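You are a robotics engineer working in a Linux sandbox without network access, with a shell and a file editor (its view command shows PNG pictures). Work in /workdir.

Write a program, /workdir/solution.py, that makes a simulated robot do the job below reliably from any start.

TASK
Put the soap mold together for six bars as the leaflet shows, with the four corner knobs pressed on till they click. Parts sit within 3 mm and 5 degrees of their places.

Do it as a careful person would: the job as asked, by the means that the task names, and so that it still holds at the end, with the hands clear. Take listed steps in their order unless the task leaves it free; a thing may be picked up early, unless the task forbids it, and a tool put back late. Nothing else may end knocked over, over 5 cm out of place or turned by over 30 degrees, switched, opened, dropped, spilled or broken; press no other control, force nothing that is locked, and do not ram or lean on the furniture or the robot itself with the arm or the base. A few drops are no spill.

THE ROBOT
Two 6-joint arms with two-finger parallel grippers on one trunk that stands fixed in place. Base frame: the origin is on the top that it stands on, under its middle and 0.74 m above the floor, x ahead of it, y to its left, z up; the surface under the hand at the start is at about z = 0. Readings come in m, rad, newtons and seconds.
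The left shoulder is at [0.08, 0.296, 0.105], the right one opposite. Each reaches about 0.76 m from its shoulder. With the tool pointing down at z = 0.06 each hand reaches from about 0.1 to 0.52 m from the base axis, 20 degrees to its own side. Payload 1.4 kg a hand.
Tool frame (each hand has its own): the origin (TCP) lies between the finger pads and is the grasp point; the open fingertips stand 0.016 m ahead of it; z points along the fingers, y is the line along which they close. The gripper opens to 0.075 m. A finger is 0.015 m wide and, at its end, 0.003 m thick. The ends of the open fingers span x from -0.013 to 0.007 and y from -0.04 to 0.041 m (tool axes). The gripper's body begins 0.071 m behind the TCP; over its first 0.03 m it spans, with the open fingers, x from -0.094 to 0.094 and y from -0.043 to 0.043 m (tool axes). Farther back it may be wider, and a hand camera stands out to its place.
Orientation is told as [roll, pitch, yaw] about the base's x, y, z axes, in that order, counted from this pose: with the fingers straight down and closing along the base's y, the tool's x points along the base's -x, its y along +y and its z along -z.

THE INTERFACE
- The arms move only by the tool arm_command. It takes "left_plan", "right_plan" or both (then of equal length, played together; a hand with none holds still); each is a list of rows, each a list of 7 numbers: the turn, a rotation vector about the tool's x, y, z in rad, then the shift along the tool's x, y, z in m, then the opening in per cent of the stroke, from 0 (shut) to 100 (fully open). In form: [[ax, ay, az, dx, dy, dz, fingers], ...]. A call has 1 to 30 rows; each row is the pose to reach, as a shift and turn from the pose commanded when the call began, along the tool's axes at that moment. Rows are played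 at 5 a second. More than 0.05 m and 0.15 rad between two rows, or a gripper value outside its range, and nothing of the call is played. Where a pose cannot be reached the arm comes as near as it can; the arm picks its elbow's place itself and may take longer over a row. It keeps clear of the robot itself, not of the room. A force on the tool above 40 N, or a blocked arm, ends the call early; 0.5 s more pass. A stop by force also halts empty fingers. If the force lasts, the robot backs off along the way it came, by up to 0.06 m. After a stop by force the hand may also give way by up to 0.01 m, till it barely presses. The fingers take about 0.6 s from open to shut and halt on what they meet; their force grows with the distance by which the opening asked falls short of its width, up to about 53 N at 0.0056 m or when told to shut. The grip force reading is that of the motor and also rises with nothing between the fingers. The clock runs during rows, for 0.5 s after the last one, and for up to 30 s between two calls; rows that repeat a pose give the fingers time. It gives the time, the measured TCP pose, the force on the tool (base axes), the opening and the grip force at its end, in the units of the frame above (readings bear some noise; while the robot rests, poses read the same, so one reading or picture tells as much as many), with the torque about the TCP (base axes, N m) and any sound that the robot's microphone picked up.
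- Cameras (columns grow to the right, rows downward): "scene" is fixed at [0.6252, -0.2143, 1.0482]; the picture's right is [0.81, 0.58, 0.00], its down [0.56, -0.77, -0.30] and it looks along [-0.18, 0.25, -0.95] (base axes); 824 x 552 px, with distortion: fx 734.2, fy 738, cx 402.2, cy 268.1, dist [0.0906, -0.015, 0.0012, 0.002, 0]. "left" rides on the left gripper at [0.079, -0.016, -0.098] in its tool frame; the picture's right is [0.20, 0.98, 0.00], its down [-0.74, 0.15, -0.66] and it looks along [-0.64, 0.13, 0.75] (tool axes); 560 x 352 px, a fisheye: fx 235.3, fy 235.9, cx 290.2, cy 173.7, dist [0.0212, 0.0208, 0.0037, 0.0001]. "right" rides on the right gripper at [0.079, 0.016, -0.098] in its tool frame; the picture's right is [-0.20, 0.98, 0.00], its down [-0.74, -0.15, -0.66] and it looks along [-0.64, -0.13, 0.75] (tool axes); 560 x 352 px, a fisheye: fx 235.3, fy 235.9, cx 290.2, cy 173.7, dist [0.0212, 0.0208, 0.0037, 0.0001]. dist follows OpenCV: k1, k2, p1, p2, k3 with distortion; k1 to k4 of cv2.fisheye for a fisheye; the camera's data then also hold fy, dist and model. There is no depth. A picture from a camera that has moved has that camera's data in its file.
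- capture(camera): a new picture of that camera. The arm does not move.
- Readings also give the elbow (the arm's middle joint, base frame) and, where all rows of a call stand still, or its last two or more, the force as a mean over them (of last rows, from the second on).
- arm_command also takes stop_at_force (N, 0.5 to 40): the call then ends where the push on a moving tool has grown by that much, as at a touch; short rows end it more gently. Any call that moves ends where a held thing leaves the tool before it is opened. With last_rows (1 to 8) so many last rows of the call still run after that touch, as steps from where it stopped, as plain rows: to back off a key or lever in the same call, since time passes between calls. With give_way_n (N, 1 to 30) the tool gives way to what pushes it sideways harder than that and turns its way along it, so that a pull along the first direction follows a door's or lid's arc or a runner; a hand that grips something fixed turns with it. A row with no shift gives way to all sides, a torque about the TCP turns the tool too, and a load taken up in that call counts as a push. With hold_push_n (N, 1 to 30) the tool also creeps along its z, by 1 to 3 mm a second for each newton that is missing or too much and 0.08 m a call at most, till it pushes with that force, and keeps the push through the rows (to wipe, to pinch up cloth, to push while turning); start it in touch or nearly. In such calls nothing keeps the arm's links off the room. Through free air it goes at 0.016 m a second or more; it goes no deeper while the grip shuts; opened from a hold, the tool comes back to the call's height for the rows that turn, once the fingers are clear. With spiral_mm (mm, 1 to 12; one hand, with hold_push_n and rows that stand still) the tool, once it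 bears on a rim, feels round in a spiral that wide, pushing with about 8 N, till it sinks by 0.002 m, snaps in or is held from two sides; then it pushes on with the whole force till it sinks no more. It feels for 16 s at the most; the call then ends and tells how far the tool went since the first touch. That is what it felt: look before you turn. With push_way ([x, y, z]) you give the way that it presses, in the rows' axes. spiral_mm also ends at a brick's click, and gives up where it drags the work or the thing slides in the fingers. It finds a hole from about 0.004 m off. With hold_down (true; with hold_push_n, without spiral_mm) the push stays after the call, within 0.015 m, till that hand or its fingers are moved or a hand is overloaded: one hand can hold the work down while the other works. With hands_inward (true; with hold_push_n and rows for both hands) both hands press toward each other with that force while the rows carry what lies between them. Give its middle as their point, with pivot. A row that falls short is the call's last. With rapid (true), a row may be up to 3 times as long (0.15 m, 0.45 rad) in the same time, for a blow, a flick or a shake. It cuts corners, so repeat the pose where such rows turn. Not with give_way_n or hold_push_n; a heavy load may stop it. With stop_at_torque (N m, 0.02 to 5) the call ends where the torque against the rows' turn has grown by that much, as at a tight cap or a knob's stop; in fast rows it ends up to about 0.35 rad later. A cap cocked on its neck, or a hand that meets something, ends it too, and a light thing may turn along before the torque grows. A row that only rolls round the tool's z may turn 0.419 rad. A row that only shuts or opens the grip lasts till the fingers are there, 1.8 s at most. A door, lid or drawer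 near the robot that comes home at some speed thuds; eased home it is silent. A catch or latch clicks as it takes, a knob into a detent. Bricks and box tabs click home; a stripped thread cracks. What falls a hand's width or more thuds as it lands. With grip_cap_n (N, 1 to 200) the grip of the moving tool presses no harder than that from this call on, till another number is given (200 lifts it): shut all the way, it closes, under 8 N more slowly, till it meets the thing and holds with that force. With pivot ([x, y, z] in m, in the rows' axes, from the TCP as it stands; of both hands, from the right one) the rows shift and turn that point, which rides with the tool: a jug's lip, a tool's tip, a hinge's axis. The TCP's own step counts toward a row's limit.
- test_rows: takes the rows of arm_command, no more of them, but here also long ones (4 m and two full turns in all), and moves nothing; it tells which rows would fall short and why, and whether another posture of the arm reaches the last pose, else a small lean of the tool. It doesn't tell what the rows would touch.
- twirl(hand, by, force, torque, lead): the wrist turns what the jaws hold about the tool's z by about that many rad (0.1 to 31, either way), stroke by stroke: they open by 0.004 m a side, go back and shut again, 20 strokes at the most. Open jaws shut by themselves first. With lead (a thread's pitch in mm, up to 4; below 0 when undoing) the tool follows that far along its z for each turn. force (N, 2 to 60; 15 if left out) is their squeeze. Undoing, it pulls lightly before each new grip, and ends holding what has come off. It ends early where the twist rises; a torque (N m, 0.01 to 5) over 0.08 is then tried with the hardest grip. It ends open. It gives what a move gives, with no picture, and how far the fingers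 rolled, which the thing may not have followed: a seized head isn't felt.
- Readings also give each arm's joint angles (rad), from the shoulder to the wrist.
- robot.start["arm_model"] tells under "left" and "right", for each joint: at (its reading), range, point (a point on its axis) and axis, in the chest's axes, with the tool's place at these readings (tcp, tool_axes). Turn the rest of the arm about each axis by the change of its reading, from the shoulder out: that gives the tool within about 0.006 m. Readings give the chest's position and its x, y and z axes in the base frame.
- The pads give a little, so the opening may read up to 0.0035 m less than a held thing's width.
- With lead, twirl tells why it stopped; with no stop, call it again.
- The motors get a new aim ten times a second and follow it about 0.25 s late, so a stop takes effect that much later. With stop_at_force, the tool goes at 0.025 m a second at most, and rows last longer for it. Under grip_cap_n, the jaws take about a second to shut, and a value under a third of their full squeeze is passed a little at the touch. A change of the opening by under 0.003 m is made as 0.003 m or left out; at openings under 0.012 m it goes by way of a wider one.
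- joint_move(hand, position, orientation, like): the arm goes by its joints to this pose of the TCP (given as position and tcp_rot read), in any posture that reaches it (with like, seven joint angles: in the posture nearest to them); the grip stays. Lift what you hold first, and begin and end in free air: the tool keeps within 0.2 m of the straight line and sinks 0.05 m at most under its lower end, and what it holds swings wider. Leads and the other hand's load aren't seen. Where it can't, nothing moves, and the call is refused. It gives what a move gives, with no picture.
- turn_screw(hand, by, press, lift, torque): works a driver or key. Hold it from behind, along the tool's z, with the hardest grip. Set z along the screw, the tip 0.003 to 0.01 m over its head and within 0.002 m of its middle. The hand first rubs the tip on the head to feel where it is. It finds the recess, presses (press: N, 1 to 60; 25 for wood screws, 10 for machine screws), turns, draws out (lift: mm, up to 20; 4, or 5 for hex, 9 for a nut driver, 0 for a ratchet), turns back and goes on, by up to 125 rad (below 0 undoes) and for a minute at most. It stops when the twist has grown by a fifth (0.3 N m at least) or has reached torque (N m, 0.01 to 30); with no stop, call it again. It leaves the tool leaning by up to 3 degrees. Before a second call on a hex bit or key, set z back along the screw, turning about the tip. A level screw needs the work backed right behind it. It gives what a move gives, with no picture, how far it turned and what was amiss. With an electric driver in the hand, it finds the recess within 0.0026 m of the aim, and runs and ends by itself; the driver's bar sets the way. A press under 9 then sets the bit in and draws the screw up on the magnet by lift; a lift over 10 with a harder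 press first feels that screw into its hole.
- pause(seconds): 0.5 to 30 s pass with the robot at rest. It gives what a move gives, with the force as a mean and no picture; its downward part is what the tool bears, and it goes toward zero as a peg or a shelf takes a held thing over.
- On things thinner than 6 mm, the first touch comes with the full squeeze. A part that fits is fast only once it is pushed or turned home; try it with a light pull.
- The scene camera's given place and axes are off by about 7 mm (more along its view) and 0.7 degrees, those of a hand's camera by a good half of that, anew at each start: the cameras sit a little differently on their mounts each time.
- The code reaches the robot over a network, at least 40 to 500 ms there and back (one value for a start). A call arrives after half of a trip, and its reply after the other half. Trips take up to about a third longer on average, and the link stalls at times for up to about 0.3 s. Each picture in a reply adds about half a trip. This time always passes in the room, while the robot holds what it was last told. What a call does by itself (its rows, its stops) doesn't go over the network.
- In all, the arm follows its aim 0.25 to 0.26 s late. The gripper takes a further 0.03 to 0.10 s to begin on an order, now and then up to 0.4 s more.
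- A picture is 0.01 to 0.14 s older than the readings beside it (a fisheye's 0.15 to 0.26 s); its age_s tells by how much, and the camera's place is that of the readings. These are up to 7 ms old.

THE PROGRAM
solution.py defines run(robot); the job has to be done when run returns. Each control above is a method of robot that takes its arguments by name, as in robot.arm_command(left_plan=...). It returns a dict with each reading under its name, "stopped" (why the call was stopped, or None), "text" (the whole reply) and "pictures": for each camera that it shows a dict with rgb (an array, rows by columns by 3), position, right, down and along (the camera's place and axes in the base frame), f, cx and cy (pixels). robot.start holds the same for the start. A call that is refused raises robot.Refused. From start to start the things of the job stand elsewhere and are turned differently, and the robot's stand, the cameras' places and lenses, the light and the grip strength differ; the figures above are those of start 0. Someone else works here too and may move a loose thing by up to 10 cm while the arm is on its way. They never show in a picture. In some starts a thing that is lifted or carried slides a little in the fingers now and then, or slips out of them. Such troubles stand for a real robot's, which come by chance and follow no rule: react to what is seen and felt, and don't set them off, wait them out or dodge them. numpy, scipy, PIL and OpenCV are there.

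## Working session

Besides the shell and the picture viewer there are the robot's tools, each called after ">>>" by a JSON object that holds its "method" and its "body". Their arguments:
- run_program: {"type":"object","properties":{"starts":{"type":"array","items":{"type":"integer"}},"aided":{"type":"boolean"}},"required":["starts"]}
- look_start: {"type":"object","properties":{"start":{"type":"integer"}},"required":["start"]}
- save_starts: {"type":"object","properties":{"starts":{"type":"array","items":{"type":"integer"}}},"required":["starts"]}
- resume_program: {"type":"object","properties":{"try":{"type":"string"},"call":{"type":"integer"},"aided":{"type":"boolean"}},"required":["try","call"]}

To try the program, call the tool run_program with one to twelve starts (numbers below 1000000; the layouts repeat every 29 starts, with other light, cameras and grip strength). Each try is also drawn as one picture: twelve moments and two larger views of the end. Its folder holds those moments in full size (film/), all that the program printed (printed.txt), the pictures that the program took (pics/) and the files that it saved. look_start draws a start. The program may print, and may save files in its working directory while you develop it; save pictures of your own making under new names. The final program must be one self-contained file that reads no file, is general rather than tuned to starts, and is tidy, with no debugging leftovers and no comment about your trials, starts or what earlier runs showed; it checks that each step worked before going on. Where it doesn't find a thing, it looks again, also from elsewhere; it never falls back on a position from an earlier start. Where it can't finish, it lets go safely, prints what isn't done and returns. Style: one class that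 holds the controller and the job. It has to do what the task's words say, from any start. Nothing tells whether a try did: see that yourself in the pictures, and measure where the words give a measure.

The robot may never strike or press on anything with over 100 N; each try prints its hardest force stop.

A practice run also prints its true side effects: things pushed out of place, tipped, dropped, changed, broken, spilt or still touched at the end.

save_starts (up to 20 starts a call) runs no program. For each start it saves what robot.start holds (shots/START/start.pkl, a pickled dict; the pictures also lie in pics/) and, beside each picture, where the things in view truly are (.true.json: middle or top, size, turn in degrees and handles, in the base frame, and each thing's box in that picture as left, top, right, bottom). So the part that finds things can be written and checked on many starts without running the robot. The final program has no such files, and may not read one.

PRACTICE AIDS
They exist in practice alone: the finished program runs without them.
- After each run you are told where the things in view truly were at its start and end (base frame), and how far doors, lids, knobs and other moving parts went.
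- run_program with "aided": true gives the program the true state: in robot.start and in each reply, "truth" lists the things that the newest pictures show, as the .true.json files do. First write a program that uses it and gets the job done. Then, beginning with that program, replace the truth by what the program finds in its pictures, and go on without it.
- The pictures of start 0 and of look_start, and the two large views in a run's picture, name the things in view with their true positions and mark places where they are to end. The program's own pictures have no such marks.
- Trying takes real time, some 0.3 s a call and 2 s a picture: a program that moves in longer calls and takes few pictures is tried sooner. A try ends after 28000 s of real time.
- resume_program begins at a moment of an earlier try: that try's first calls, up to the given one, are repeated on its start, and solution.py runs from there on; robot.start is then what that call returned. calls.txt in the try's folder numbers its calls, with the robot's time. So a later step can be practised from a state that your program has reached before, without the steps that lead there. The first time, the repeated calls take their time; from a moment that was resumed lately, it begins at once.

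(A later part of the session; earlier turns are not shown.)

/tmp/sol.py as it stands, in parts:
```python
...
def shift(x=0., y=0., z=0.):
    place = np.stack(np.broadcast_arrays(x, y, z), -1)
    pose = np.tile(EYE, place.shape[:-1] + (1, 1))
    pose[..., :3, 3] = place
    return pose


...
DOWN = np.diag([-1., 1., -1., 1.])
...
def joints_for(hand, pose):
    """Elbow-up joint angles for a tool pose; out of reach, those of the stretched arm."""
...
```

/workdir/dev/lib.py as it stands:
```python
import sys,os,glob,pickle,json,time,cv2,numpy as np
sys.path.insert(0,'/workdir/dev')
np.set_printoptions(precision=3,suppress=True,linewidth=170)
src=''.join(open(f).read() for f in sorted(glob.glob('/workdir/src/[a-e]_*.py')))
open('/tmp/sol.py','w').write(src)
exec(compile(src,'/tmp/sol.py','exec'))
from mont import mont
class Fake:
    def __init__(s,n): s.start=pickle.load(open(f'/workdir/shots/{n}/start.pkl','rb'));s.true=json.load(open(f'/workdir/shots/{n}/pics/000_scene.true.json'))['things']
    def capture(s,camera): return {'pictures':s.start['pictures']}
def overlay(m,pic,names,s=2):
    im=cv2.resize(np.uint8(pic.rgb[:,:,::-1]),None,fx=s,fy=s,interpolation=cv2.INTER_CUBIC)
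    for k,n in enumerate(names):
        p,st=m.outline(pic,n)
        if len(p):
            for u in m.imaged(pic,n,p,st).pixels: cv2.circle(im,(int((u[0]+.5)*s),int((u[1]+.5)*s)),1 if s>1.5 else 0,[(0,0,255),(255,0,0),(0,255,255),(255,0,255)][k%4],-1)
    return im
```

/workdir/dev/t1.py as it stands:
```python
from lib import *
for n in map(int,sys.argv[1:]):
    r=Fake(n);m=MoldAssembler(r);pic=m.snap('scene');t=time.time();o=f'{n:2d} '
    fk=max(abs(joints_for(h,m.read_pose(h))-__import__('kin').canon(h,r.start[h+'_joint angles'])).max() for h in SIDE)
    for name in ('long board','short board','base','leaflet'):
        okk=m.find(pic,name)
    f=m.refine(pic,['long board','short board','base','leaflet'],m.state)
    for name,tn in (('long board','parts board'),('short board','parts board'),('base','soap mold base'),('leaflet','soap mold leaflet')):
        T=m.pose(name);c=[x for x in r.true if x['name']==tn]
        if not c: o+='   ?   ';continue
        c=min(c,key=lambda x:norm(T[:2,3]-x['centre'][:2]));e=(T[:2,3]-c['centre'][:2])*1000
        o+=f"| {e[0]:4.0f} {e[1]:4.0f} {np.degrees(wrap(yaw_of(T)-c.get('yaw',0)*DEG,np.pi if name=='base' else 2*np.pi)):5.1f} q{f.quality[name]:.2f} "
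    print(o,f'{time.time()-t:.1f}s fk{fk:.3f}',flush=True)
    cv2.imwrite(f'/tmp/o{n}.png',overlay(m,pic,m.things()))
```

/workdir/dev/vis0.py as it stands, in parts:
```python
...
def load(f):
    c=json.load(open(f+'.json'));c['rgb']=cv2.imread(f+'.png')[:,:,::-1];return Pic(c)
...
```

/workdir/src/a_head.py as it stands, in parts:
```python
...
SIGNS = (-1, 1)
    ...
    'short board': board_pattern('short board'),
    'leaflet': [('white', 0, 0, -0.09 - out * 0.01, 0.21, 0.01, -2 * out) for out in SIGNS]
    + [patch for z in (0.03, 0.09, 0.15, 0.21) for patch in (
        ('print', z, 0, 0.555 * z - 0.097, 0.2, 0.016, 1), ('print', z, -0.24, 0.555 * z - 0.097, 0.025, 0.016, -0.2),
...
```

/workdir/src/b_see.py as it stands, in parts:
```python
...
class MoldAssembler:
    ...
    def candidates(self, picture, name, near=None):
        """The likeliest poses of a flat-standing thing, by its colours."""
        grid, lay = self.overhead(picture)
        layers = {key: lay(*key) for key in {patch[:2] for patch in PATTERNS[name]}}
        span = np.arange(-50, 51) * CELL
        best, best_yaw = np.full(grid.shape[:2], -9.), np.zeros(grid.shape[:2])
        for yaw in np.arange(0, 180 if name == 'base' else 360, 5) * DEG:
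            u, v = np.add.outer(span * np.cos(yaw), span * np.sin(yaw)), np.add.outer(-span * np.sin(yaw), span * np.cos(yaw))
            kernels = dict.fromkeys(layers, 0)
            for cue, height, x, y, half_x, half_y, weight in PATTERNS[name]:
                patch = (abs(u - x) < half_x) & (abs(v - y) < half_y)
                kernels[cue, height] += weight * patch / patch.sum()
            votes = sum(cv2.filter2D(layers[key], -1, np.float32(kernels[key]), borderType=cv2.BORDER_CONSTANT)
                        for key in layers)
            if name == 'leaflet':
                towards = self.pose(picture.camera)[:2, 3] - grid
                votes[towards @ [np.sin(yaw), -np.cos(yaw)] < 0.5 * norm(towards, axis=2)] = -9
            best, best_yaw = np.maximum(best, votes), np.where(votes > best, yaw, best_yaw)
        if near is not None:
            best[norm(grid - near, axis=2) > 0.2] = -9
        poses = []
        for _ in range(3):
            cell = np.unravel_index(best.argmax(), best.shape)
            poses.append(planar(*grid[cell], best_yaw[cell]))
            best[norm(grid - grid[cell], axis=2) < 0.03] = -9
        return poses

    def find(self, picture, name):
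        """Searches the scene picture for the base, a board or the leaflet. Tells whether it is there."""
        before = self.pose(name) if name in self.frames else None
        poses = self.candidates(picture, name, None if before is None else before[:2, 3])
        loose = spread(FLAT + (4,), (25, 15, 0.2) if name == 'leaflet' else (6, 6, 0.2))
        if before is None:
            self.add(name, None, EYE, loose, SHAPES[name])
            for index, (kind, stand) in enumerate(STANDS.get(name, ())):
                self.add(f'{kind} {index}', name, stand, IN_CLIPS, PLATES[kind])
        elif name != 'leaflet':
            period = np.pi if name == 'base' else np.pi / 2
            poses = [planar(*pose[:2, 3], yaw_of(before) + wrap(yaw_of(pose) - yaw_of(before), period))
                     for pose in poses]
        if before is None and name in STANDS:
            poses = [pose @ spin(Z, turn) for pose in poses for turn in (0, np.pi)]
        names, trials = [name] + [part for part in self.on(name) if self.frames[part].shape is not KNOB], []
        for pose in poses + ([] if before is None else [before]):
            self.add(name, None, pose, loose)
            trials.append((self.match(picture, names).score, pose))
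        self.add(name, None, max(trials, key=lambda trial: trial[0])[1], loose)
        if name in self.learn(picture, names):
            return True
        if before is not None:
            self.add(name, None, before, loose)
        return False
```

View /workdir/dev/m.png

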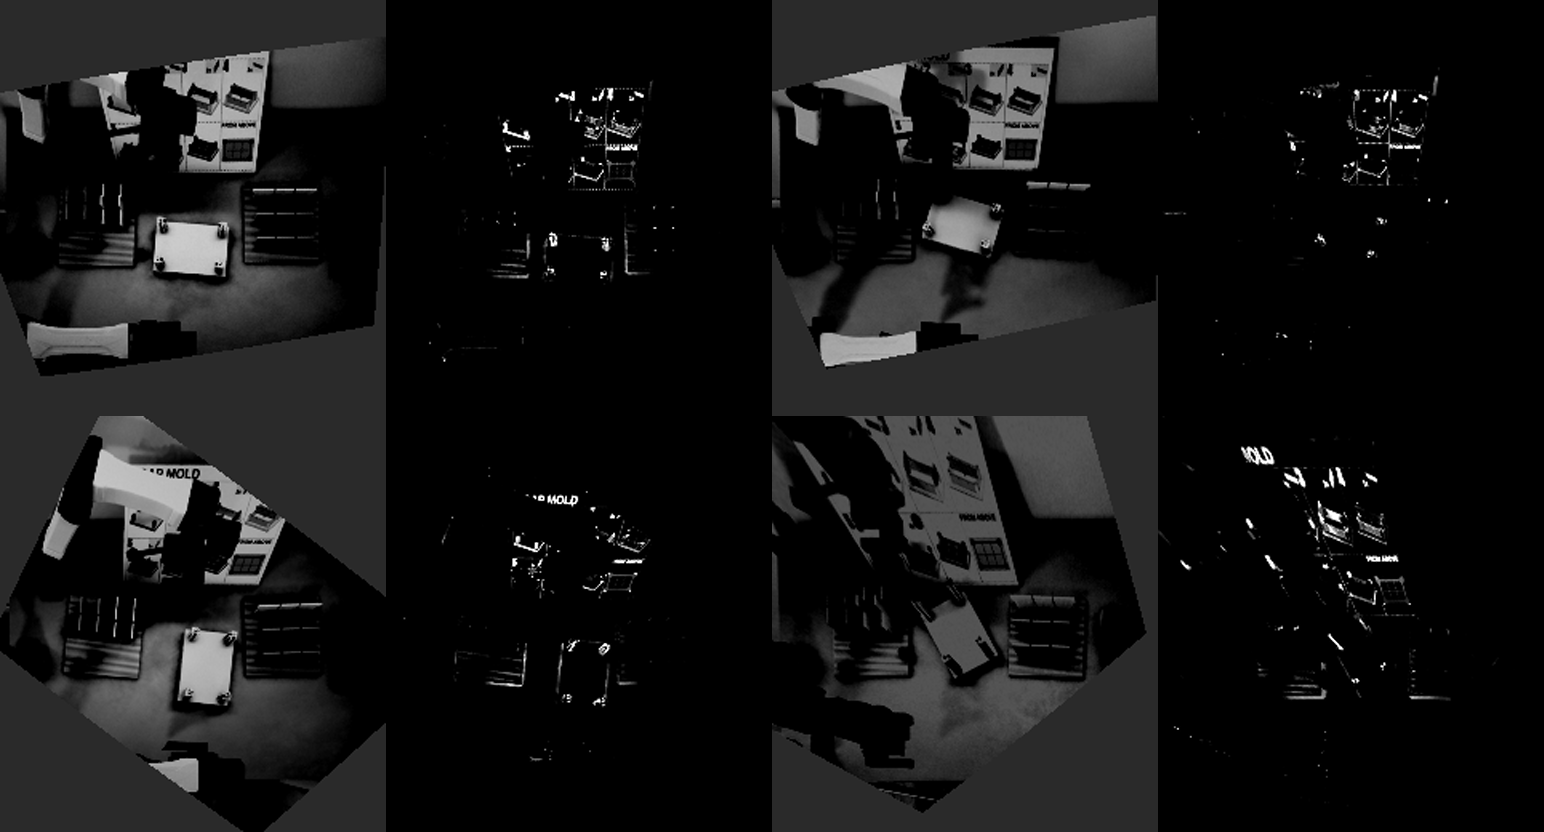

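```bash
cd /workdir; python3 - <<'E'
s=open('src/a_head.py').read()
s=s.replace("0.21, 0.01, -2 * out) for out in SIGNS]","0.21, 0.01, -out) for out in SIGNS]\n    + [('print', 0, 0, -0.135, 0.21, 0.04, -3)]")
s=s.replace("for z in (0.03, 0.09, 0.15, 0.21) for patch","for z in (0.03, 0.06, 0.09, 0.15, 0.2) for patch")
open('src/a_head.py','w').write(s)
s=open('src/b_see.py').read()
s=s.replace("""        for _ in range(3):
            cell =""","""        for _ in range(6 if name == 'leaflet' else 3):
            cell =""")
s=s.replace("(25, 15, 0.2) if name","(30, 25, 0.2) if name")
open('src/b_see.py','w').write(s)
E
cd dev; export OMP_NUM_THREADS=1 OPENBLAS_NUM_THREADS=1; (python3 t1.py $(seq 0 15) > /tmp/a.txt 2>&1 & python3 t1.py $(seq 16 31) > /tmp/b.txt 2>&1; wait); cat /tmp/a.txt /tmp/b.txt | cut -c1-3,75-100 | paste - - - -
```

```text
 0  |   59  132 -45.0 q0.25  	 1  |  115   46  50.0 q0.28  	 2     ?    7.5s fk0.003	 3  |   -6   13  -5.6 q0.61  
 4  |   20   87  -0.8 q0.71  	 5  |    4   12  -0.5 q0.91  	 6  |  -12   -4   1.2 q0.94  	 7  |   83   77  54.0 q0.33  
 8  |  -10   33  -5.3 q0.50  	 9  |   -1   13   0.8 q0.93  	10  |   -1    4   0.2 q0.89  	11  |  -11   61 -10.0 q0.45  
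12  |   -1   -7   1.0 q0.92  	13  |    1    1   0.0 q0.88  	14  |   20    2  -1.9 q0.71  	15  |   -4    3  33.0 q0.32  
16  |   21  133 -43.0 q0.31  	17  |   -2   -1   0.1 q0.88  	18  |   -7   13  -0.4 q0.92  	19  |   26   48 -15.0 q0.44  
20  |   21   80   0.8 q0.62  	21  |   10    8   0.5 q0.93  	22     ?    7.2s fk0.001	23  |   12   12  -4.8 q0.52  
24  |    7   -7  -0.7 q0.86  	25     ?    8.0s fk0.002	26  |   -9   15   0.2 q0.92  	27  |  -14    7   0.3 q0.97  
28  |    0    6  -0.6 q0.91  	29  |    2   20  -5.4 q0.48  	30  |  -19    7   0.5 q0.83  	31     ?    9.8s fk0.001
```

```bash
cd /workdir/dev; cat > t3.py <<'E'
from lib import *
log=pickle.load(open('/workdir/runs/006_start30/log.pkl','rb'));h='right'
def rp(r):
    p=shift(*r[h+'_position']);p[:3,:3]=Rotation.from_euler('xyz',r[h+'_tcp_rot']).as_matrix();return p@DOWN
a0=joints_for(h,log[0][1]);print(a0)
for j in range(6):
    L=[(joints_for(h,T)-a0,joints_for(h,rp(r))-a0) for t,T,r in log if t==f'j{j}']
    if j==0: print('cmd',' '.join(f'{c[j]*1000:4.0f}' for c,_ in L))
    print(f'j{j} ',' '.join(f'{c[j]*1000:4.0f}' for _,c in L))
for t,T,r in log:
    if t in('z','jm','pause'): print(t,((joints_for(h,rp(r))-joints_for(h,T))*1000).round(0),((rp(r)-T)[:3,3]*1000).round(1))
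E
python3 t3.py
```

```text
[ 0.231  0.343  1.417  0.948 -0.05  -0.107]
cmd    3    6    9   12   18   24   30   24   18   12    6   -0   -6  -12  -18  -24  -18  -12   -6   -0
j0     3    6    6    8   16   21   30   27   22   15    8    2   -7  -12  -17  -23  -20  -16   -8   -3
j1     0    1    0    7    9   16   21   22   21   18   10    6   -3   -3   -7  -18  -20  -19  -16   -9
j2    12   10   19   24   21   29   33   33   20   23   15    6   -2   -3  -15  -18  -11   -5   -7    3
j3    -4    1    1   12   13   19   29   30   16   17    6    8  -11   -8  -16  -27  -24  -19  -15  -11
j4    -2   -3    9    9   16   15   25   21   19   20   10    4   -3   -3  -13  -14  -15  -11   -7   -4
j5     2    2    2    6    9   25   25   25   22   16    6    5   -3   -8  -11  -18  -17  -10   -7   -3
jm [-0.  8. -4.  1. -0. -2.] [ 0.8  0.1 -2.1]
pause [-1. 10. -6.  4.  1. -1.] [ 0.8 -0.2 -2.2]
z [ 1. -2. -7.  7. -2. -4.] [-0.3  0.5  2.5]
z [ 1. -1. -6.  8. -1. -1.] [-0.6  0.5  2.1]
z [ 1. -3. -4.  7. -1. -1.] [-0.9  0.4  1.9]
z [ 1. -5. -1.  6. -1. -3.] [-1.3  0.4  1.7]
z [ 1. -5. -3.  8. -1. -2.] [-1.2  0.3  2.4]
z [-1. -6. -6. 10. -2. -3.] [-0.8 -0.6  3.6]
z [ 1. -6. -8. 12. -1. -2.] [-0.8  0.2  4.1]
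z [ 1. -9. -0.  8. -1. -2.] [-1.7  0.1  3.3]
z [ 1. -5.  3.  0. -1. -2.] [-0.8  0.4  1. ]
z [ 3. -3.  6. -5. -0. -0.] [-0.7  1.  -0.5]
z [ 2.  0.  2. -1. -1. -2.] [-0.5  0.9 -0.6]
z [ 1.  0.  6. -5. -2. -1.] [-0.5  0.5 -1.8]
z [ 1.  2.  6. -4. -2. -1.] [-0.6  0.6 -2.4]
z [ 1.  3.  6. -3. -2. -1.] [-0.7  0.4 -2.8]
z [ 1.  3.  6. -7. -1. -1.] [ 0.2  0.6 -2.5]
z [-0.  2.  6. -6. -2. -2.] [ 0.1  0.2 -2.1]
pause [-0.  2.  4. -5. -2. -2.] [ 0.2  0.2 -1.9]
jm [ 5. -4. -6.  1.  1. -3.] [1.  2.7 4.2]
```

```bash
cd /workdir; cat dev/ex4.py | cut -c1-200; grep -v "^$" runs/008_start1/printed.txt | cut -c1-150 | head -50
```

```text
def run(robot):
    x=X(robot);R,L='right','left'
    x.jm(R,tool((0.45,-0.25,0.30),d(5),d(70)))
    for g in (100,66,39,8,0):
        x.grip(R,g);x.cap(R)
    x.grip(R,100)
    x.jm(R,tool((0.45,-0.12,0.2),d(80),d(45)))
    x.jm(L,tool((0.42,0.05,0.25),d(0),d(45)));x.cap(R)
    x.jm(L,tool((0.35,0.22,0.15),d(0),d(10)))
    B=T_(Rz(d(-62)),(0.506,0.084,0))
    G=B@tool((0.088,-0.056,0.052),d(90),d(33))
    x.jm(R,T_(p=(0,0,0.06))@G);x.cap(R)
    x.to(R,G);x.grip(R,0);x.cap(R)
    G2=T_(p=(-0.03,-0.10,0.003))@G
    x.to(R,G2);x.cap('scene',['base'])
    G3=T_(Rz(d(-30))@G2[:3,:3],G2[:3,3]+[-0.03,-0.08,0])
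    x.to(R,G3);x.cap('scene',['base'])
    G4=T_(Rz(d(40))@G3[:3,:3],G3[:3,3])
    x.to(R,G4);x.cap('scene',['base'])
    x.to(R,T_(p=(0,0,0.03))@G4);x.cap('scene',['base']);x.cap(R)
    x.to(R,G4);x.grip(R,100);x.to(R,T_(p=(0,0,0.08))@G4);x.cap('scene',['base'])
    x.jm(R,tool((0.3,-0.3,0.15),d(0),d(10)))
    x.grip(L,0)
    P=tool((0.675,0.125,0.06),d(-16),d(48))@T_(Rz(d(0)))
    x.jm(L,tool((0.5,0.17,0.16),d(-16),d(48)))
    x.to(L,P);x.cap(L,['board'])
    x.to(L,T_(p=(0,0,-0.06))@P,step=0.004,stop_at_force=8);x.cap(L,['board'])
    x.to(L,T_(p=(0,0,-0.006))@x.c[L])
    x.to(L,T_(p=(-0.06,0,0))@x.c[L],step=0.005);x.cap('scene',['board','long']);x.cap(L)
    x.to(L,T_(p=(0,0,0.08))@x.c[L])
    x.save()
right gap 0.0751 0.0 [-1.0, 0.5, 0.9]
right gap 0.05 0.1 [0.1, -0.2, 1.1]
right gap 0.029 0.0 [-0.6, -0.8, -0.9]
right gap 0.0059 0.0 [0.3, 0.0, 0.3]
right gap 0.0 42.6 [0.4, -0.8, 1.1]
right gap 0.0749 0.1 [0.4, 0.0, 1.2]
right err [0.3 1.6 3.9] [0.4 0.  0.3] F [3.1, 3.2, 2.1] M [-0.05, 0.12, -0.01] gap 0.0749 0.0  
right gap 0.0239 54.9 [-2.1, -0.9, -0.8]
right err [ 5.6 32.  -7.2] [ 1.2 -2.9  7.8] F [2.8, 10.5, -4.6] M [-1.0, -0.59, 0.29] gap 0.0241 54.9  
    soap mold base [0.47, 0.025, 0.042] -54.0 0
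right err [-3.2 34.6 -7.3] [ 1.9  0.5 10.2] F [2.5, 11.4, 0.7] M [-1.15, -0.3, 0.65] gap 0.0261 54.7  
    soap mold base [0.463, -0.055, 0.048] -67.0 4
right err [-3.2  4.7 -9. ] [-0.7  0.8 -0.1] F [-2.4, 3.9, 0.5] M [-0.32, -0.14, -0.19] gap 0.0238 55.3  
    soap mold base [0.452, -0.077, 0.042] -59.0 0
right err [-17.   -5.9 -31.2] [-3.3  5.4 -0.4] F [-0.7, 2.0, -8.0] M [-0.46, -0.19, -0.1] gap 0.0239 55.3  
    soap mold base [0.442, -0.088, 0.044] -61.0 2
right err [-18.8  -6.6  -7.2] [-3.3  4.9 -0.2] F [-0.1, 0.7, 6.7] M [-0.58, -0.17, 0.03] gap 0.0238 54.6  
right gap 0.0747 0.1 [-0.8, -0.3, -0.7]
right err [ 0.1 -1.  -2.5] [-0.4  0.2 -0.2] F [-2.0, 0.1, -1.5] M [0.03, -0.09, -0.01] gap 0.0747 0.0  
    soap mold base [0.441, -0.089, 0.042] -61.0 0
left gap 0.0 40.0 [0.1, 0.3, -0.2]
left err [ 0.9 -1.4  3.2] [-0.1 -0.5  0.2] F [-8.5, 2.2, -1.5] M [-0.02, -0.06, 0.05] gap 0.0 40.3  
    parts board [0.768, 0.085, 0.012] -3.0 0
    parts board [0.214, 0.092, 0.012] -4.0 0
left err [ 0.8 -3.  60.1] [-0.1 -0.6  0.1] F [1.4, -0.7, 0.9] M [-0.04, 0.0, 0.06] gap 0.0 40.1 stopped in row 3 (left hand): the force on the tool ch
    parts board [0.768, 0.085, 0.012] -3.0 0
    parts board [0.214, 0.092, 0.012] -4.0 0
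left err [-0.3 -0.4  1.1] [ 0.   0.2 -0.1] F [3.1, -0.6, 0.8] M [0.02, 0.09, -0.01] gap 0.0 39.9  
left err [ 0.3  1.1 -2.2] [ 0.1  0.6 -0.2] F [10.3, -3.5, -0.5] M [0.07, 0.12, -0.01] gap 0.0 40.0  
    long mold wall [0.765, 0.02, 0.035] -3.0 0
    long mold wall [0.768, 0.09, 0.035] -3.0 0
    long divider [0.772, 0.16, 0.035] -3.0 0
    parts board [0.768, 0.085, 0.012] -3.0 0
    parts board [0.214, 0.092, 0.012] -4.0 0
left err [ 0.8  0.5 -2.4] [-0.1  0.2 -0.2] F [-3.7, 1.8, -2.6] M [-0.02, -0.09, -0.04] gap 0.0 40.4  
```

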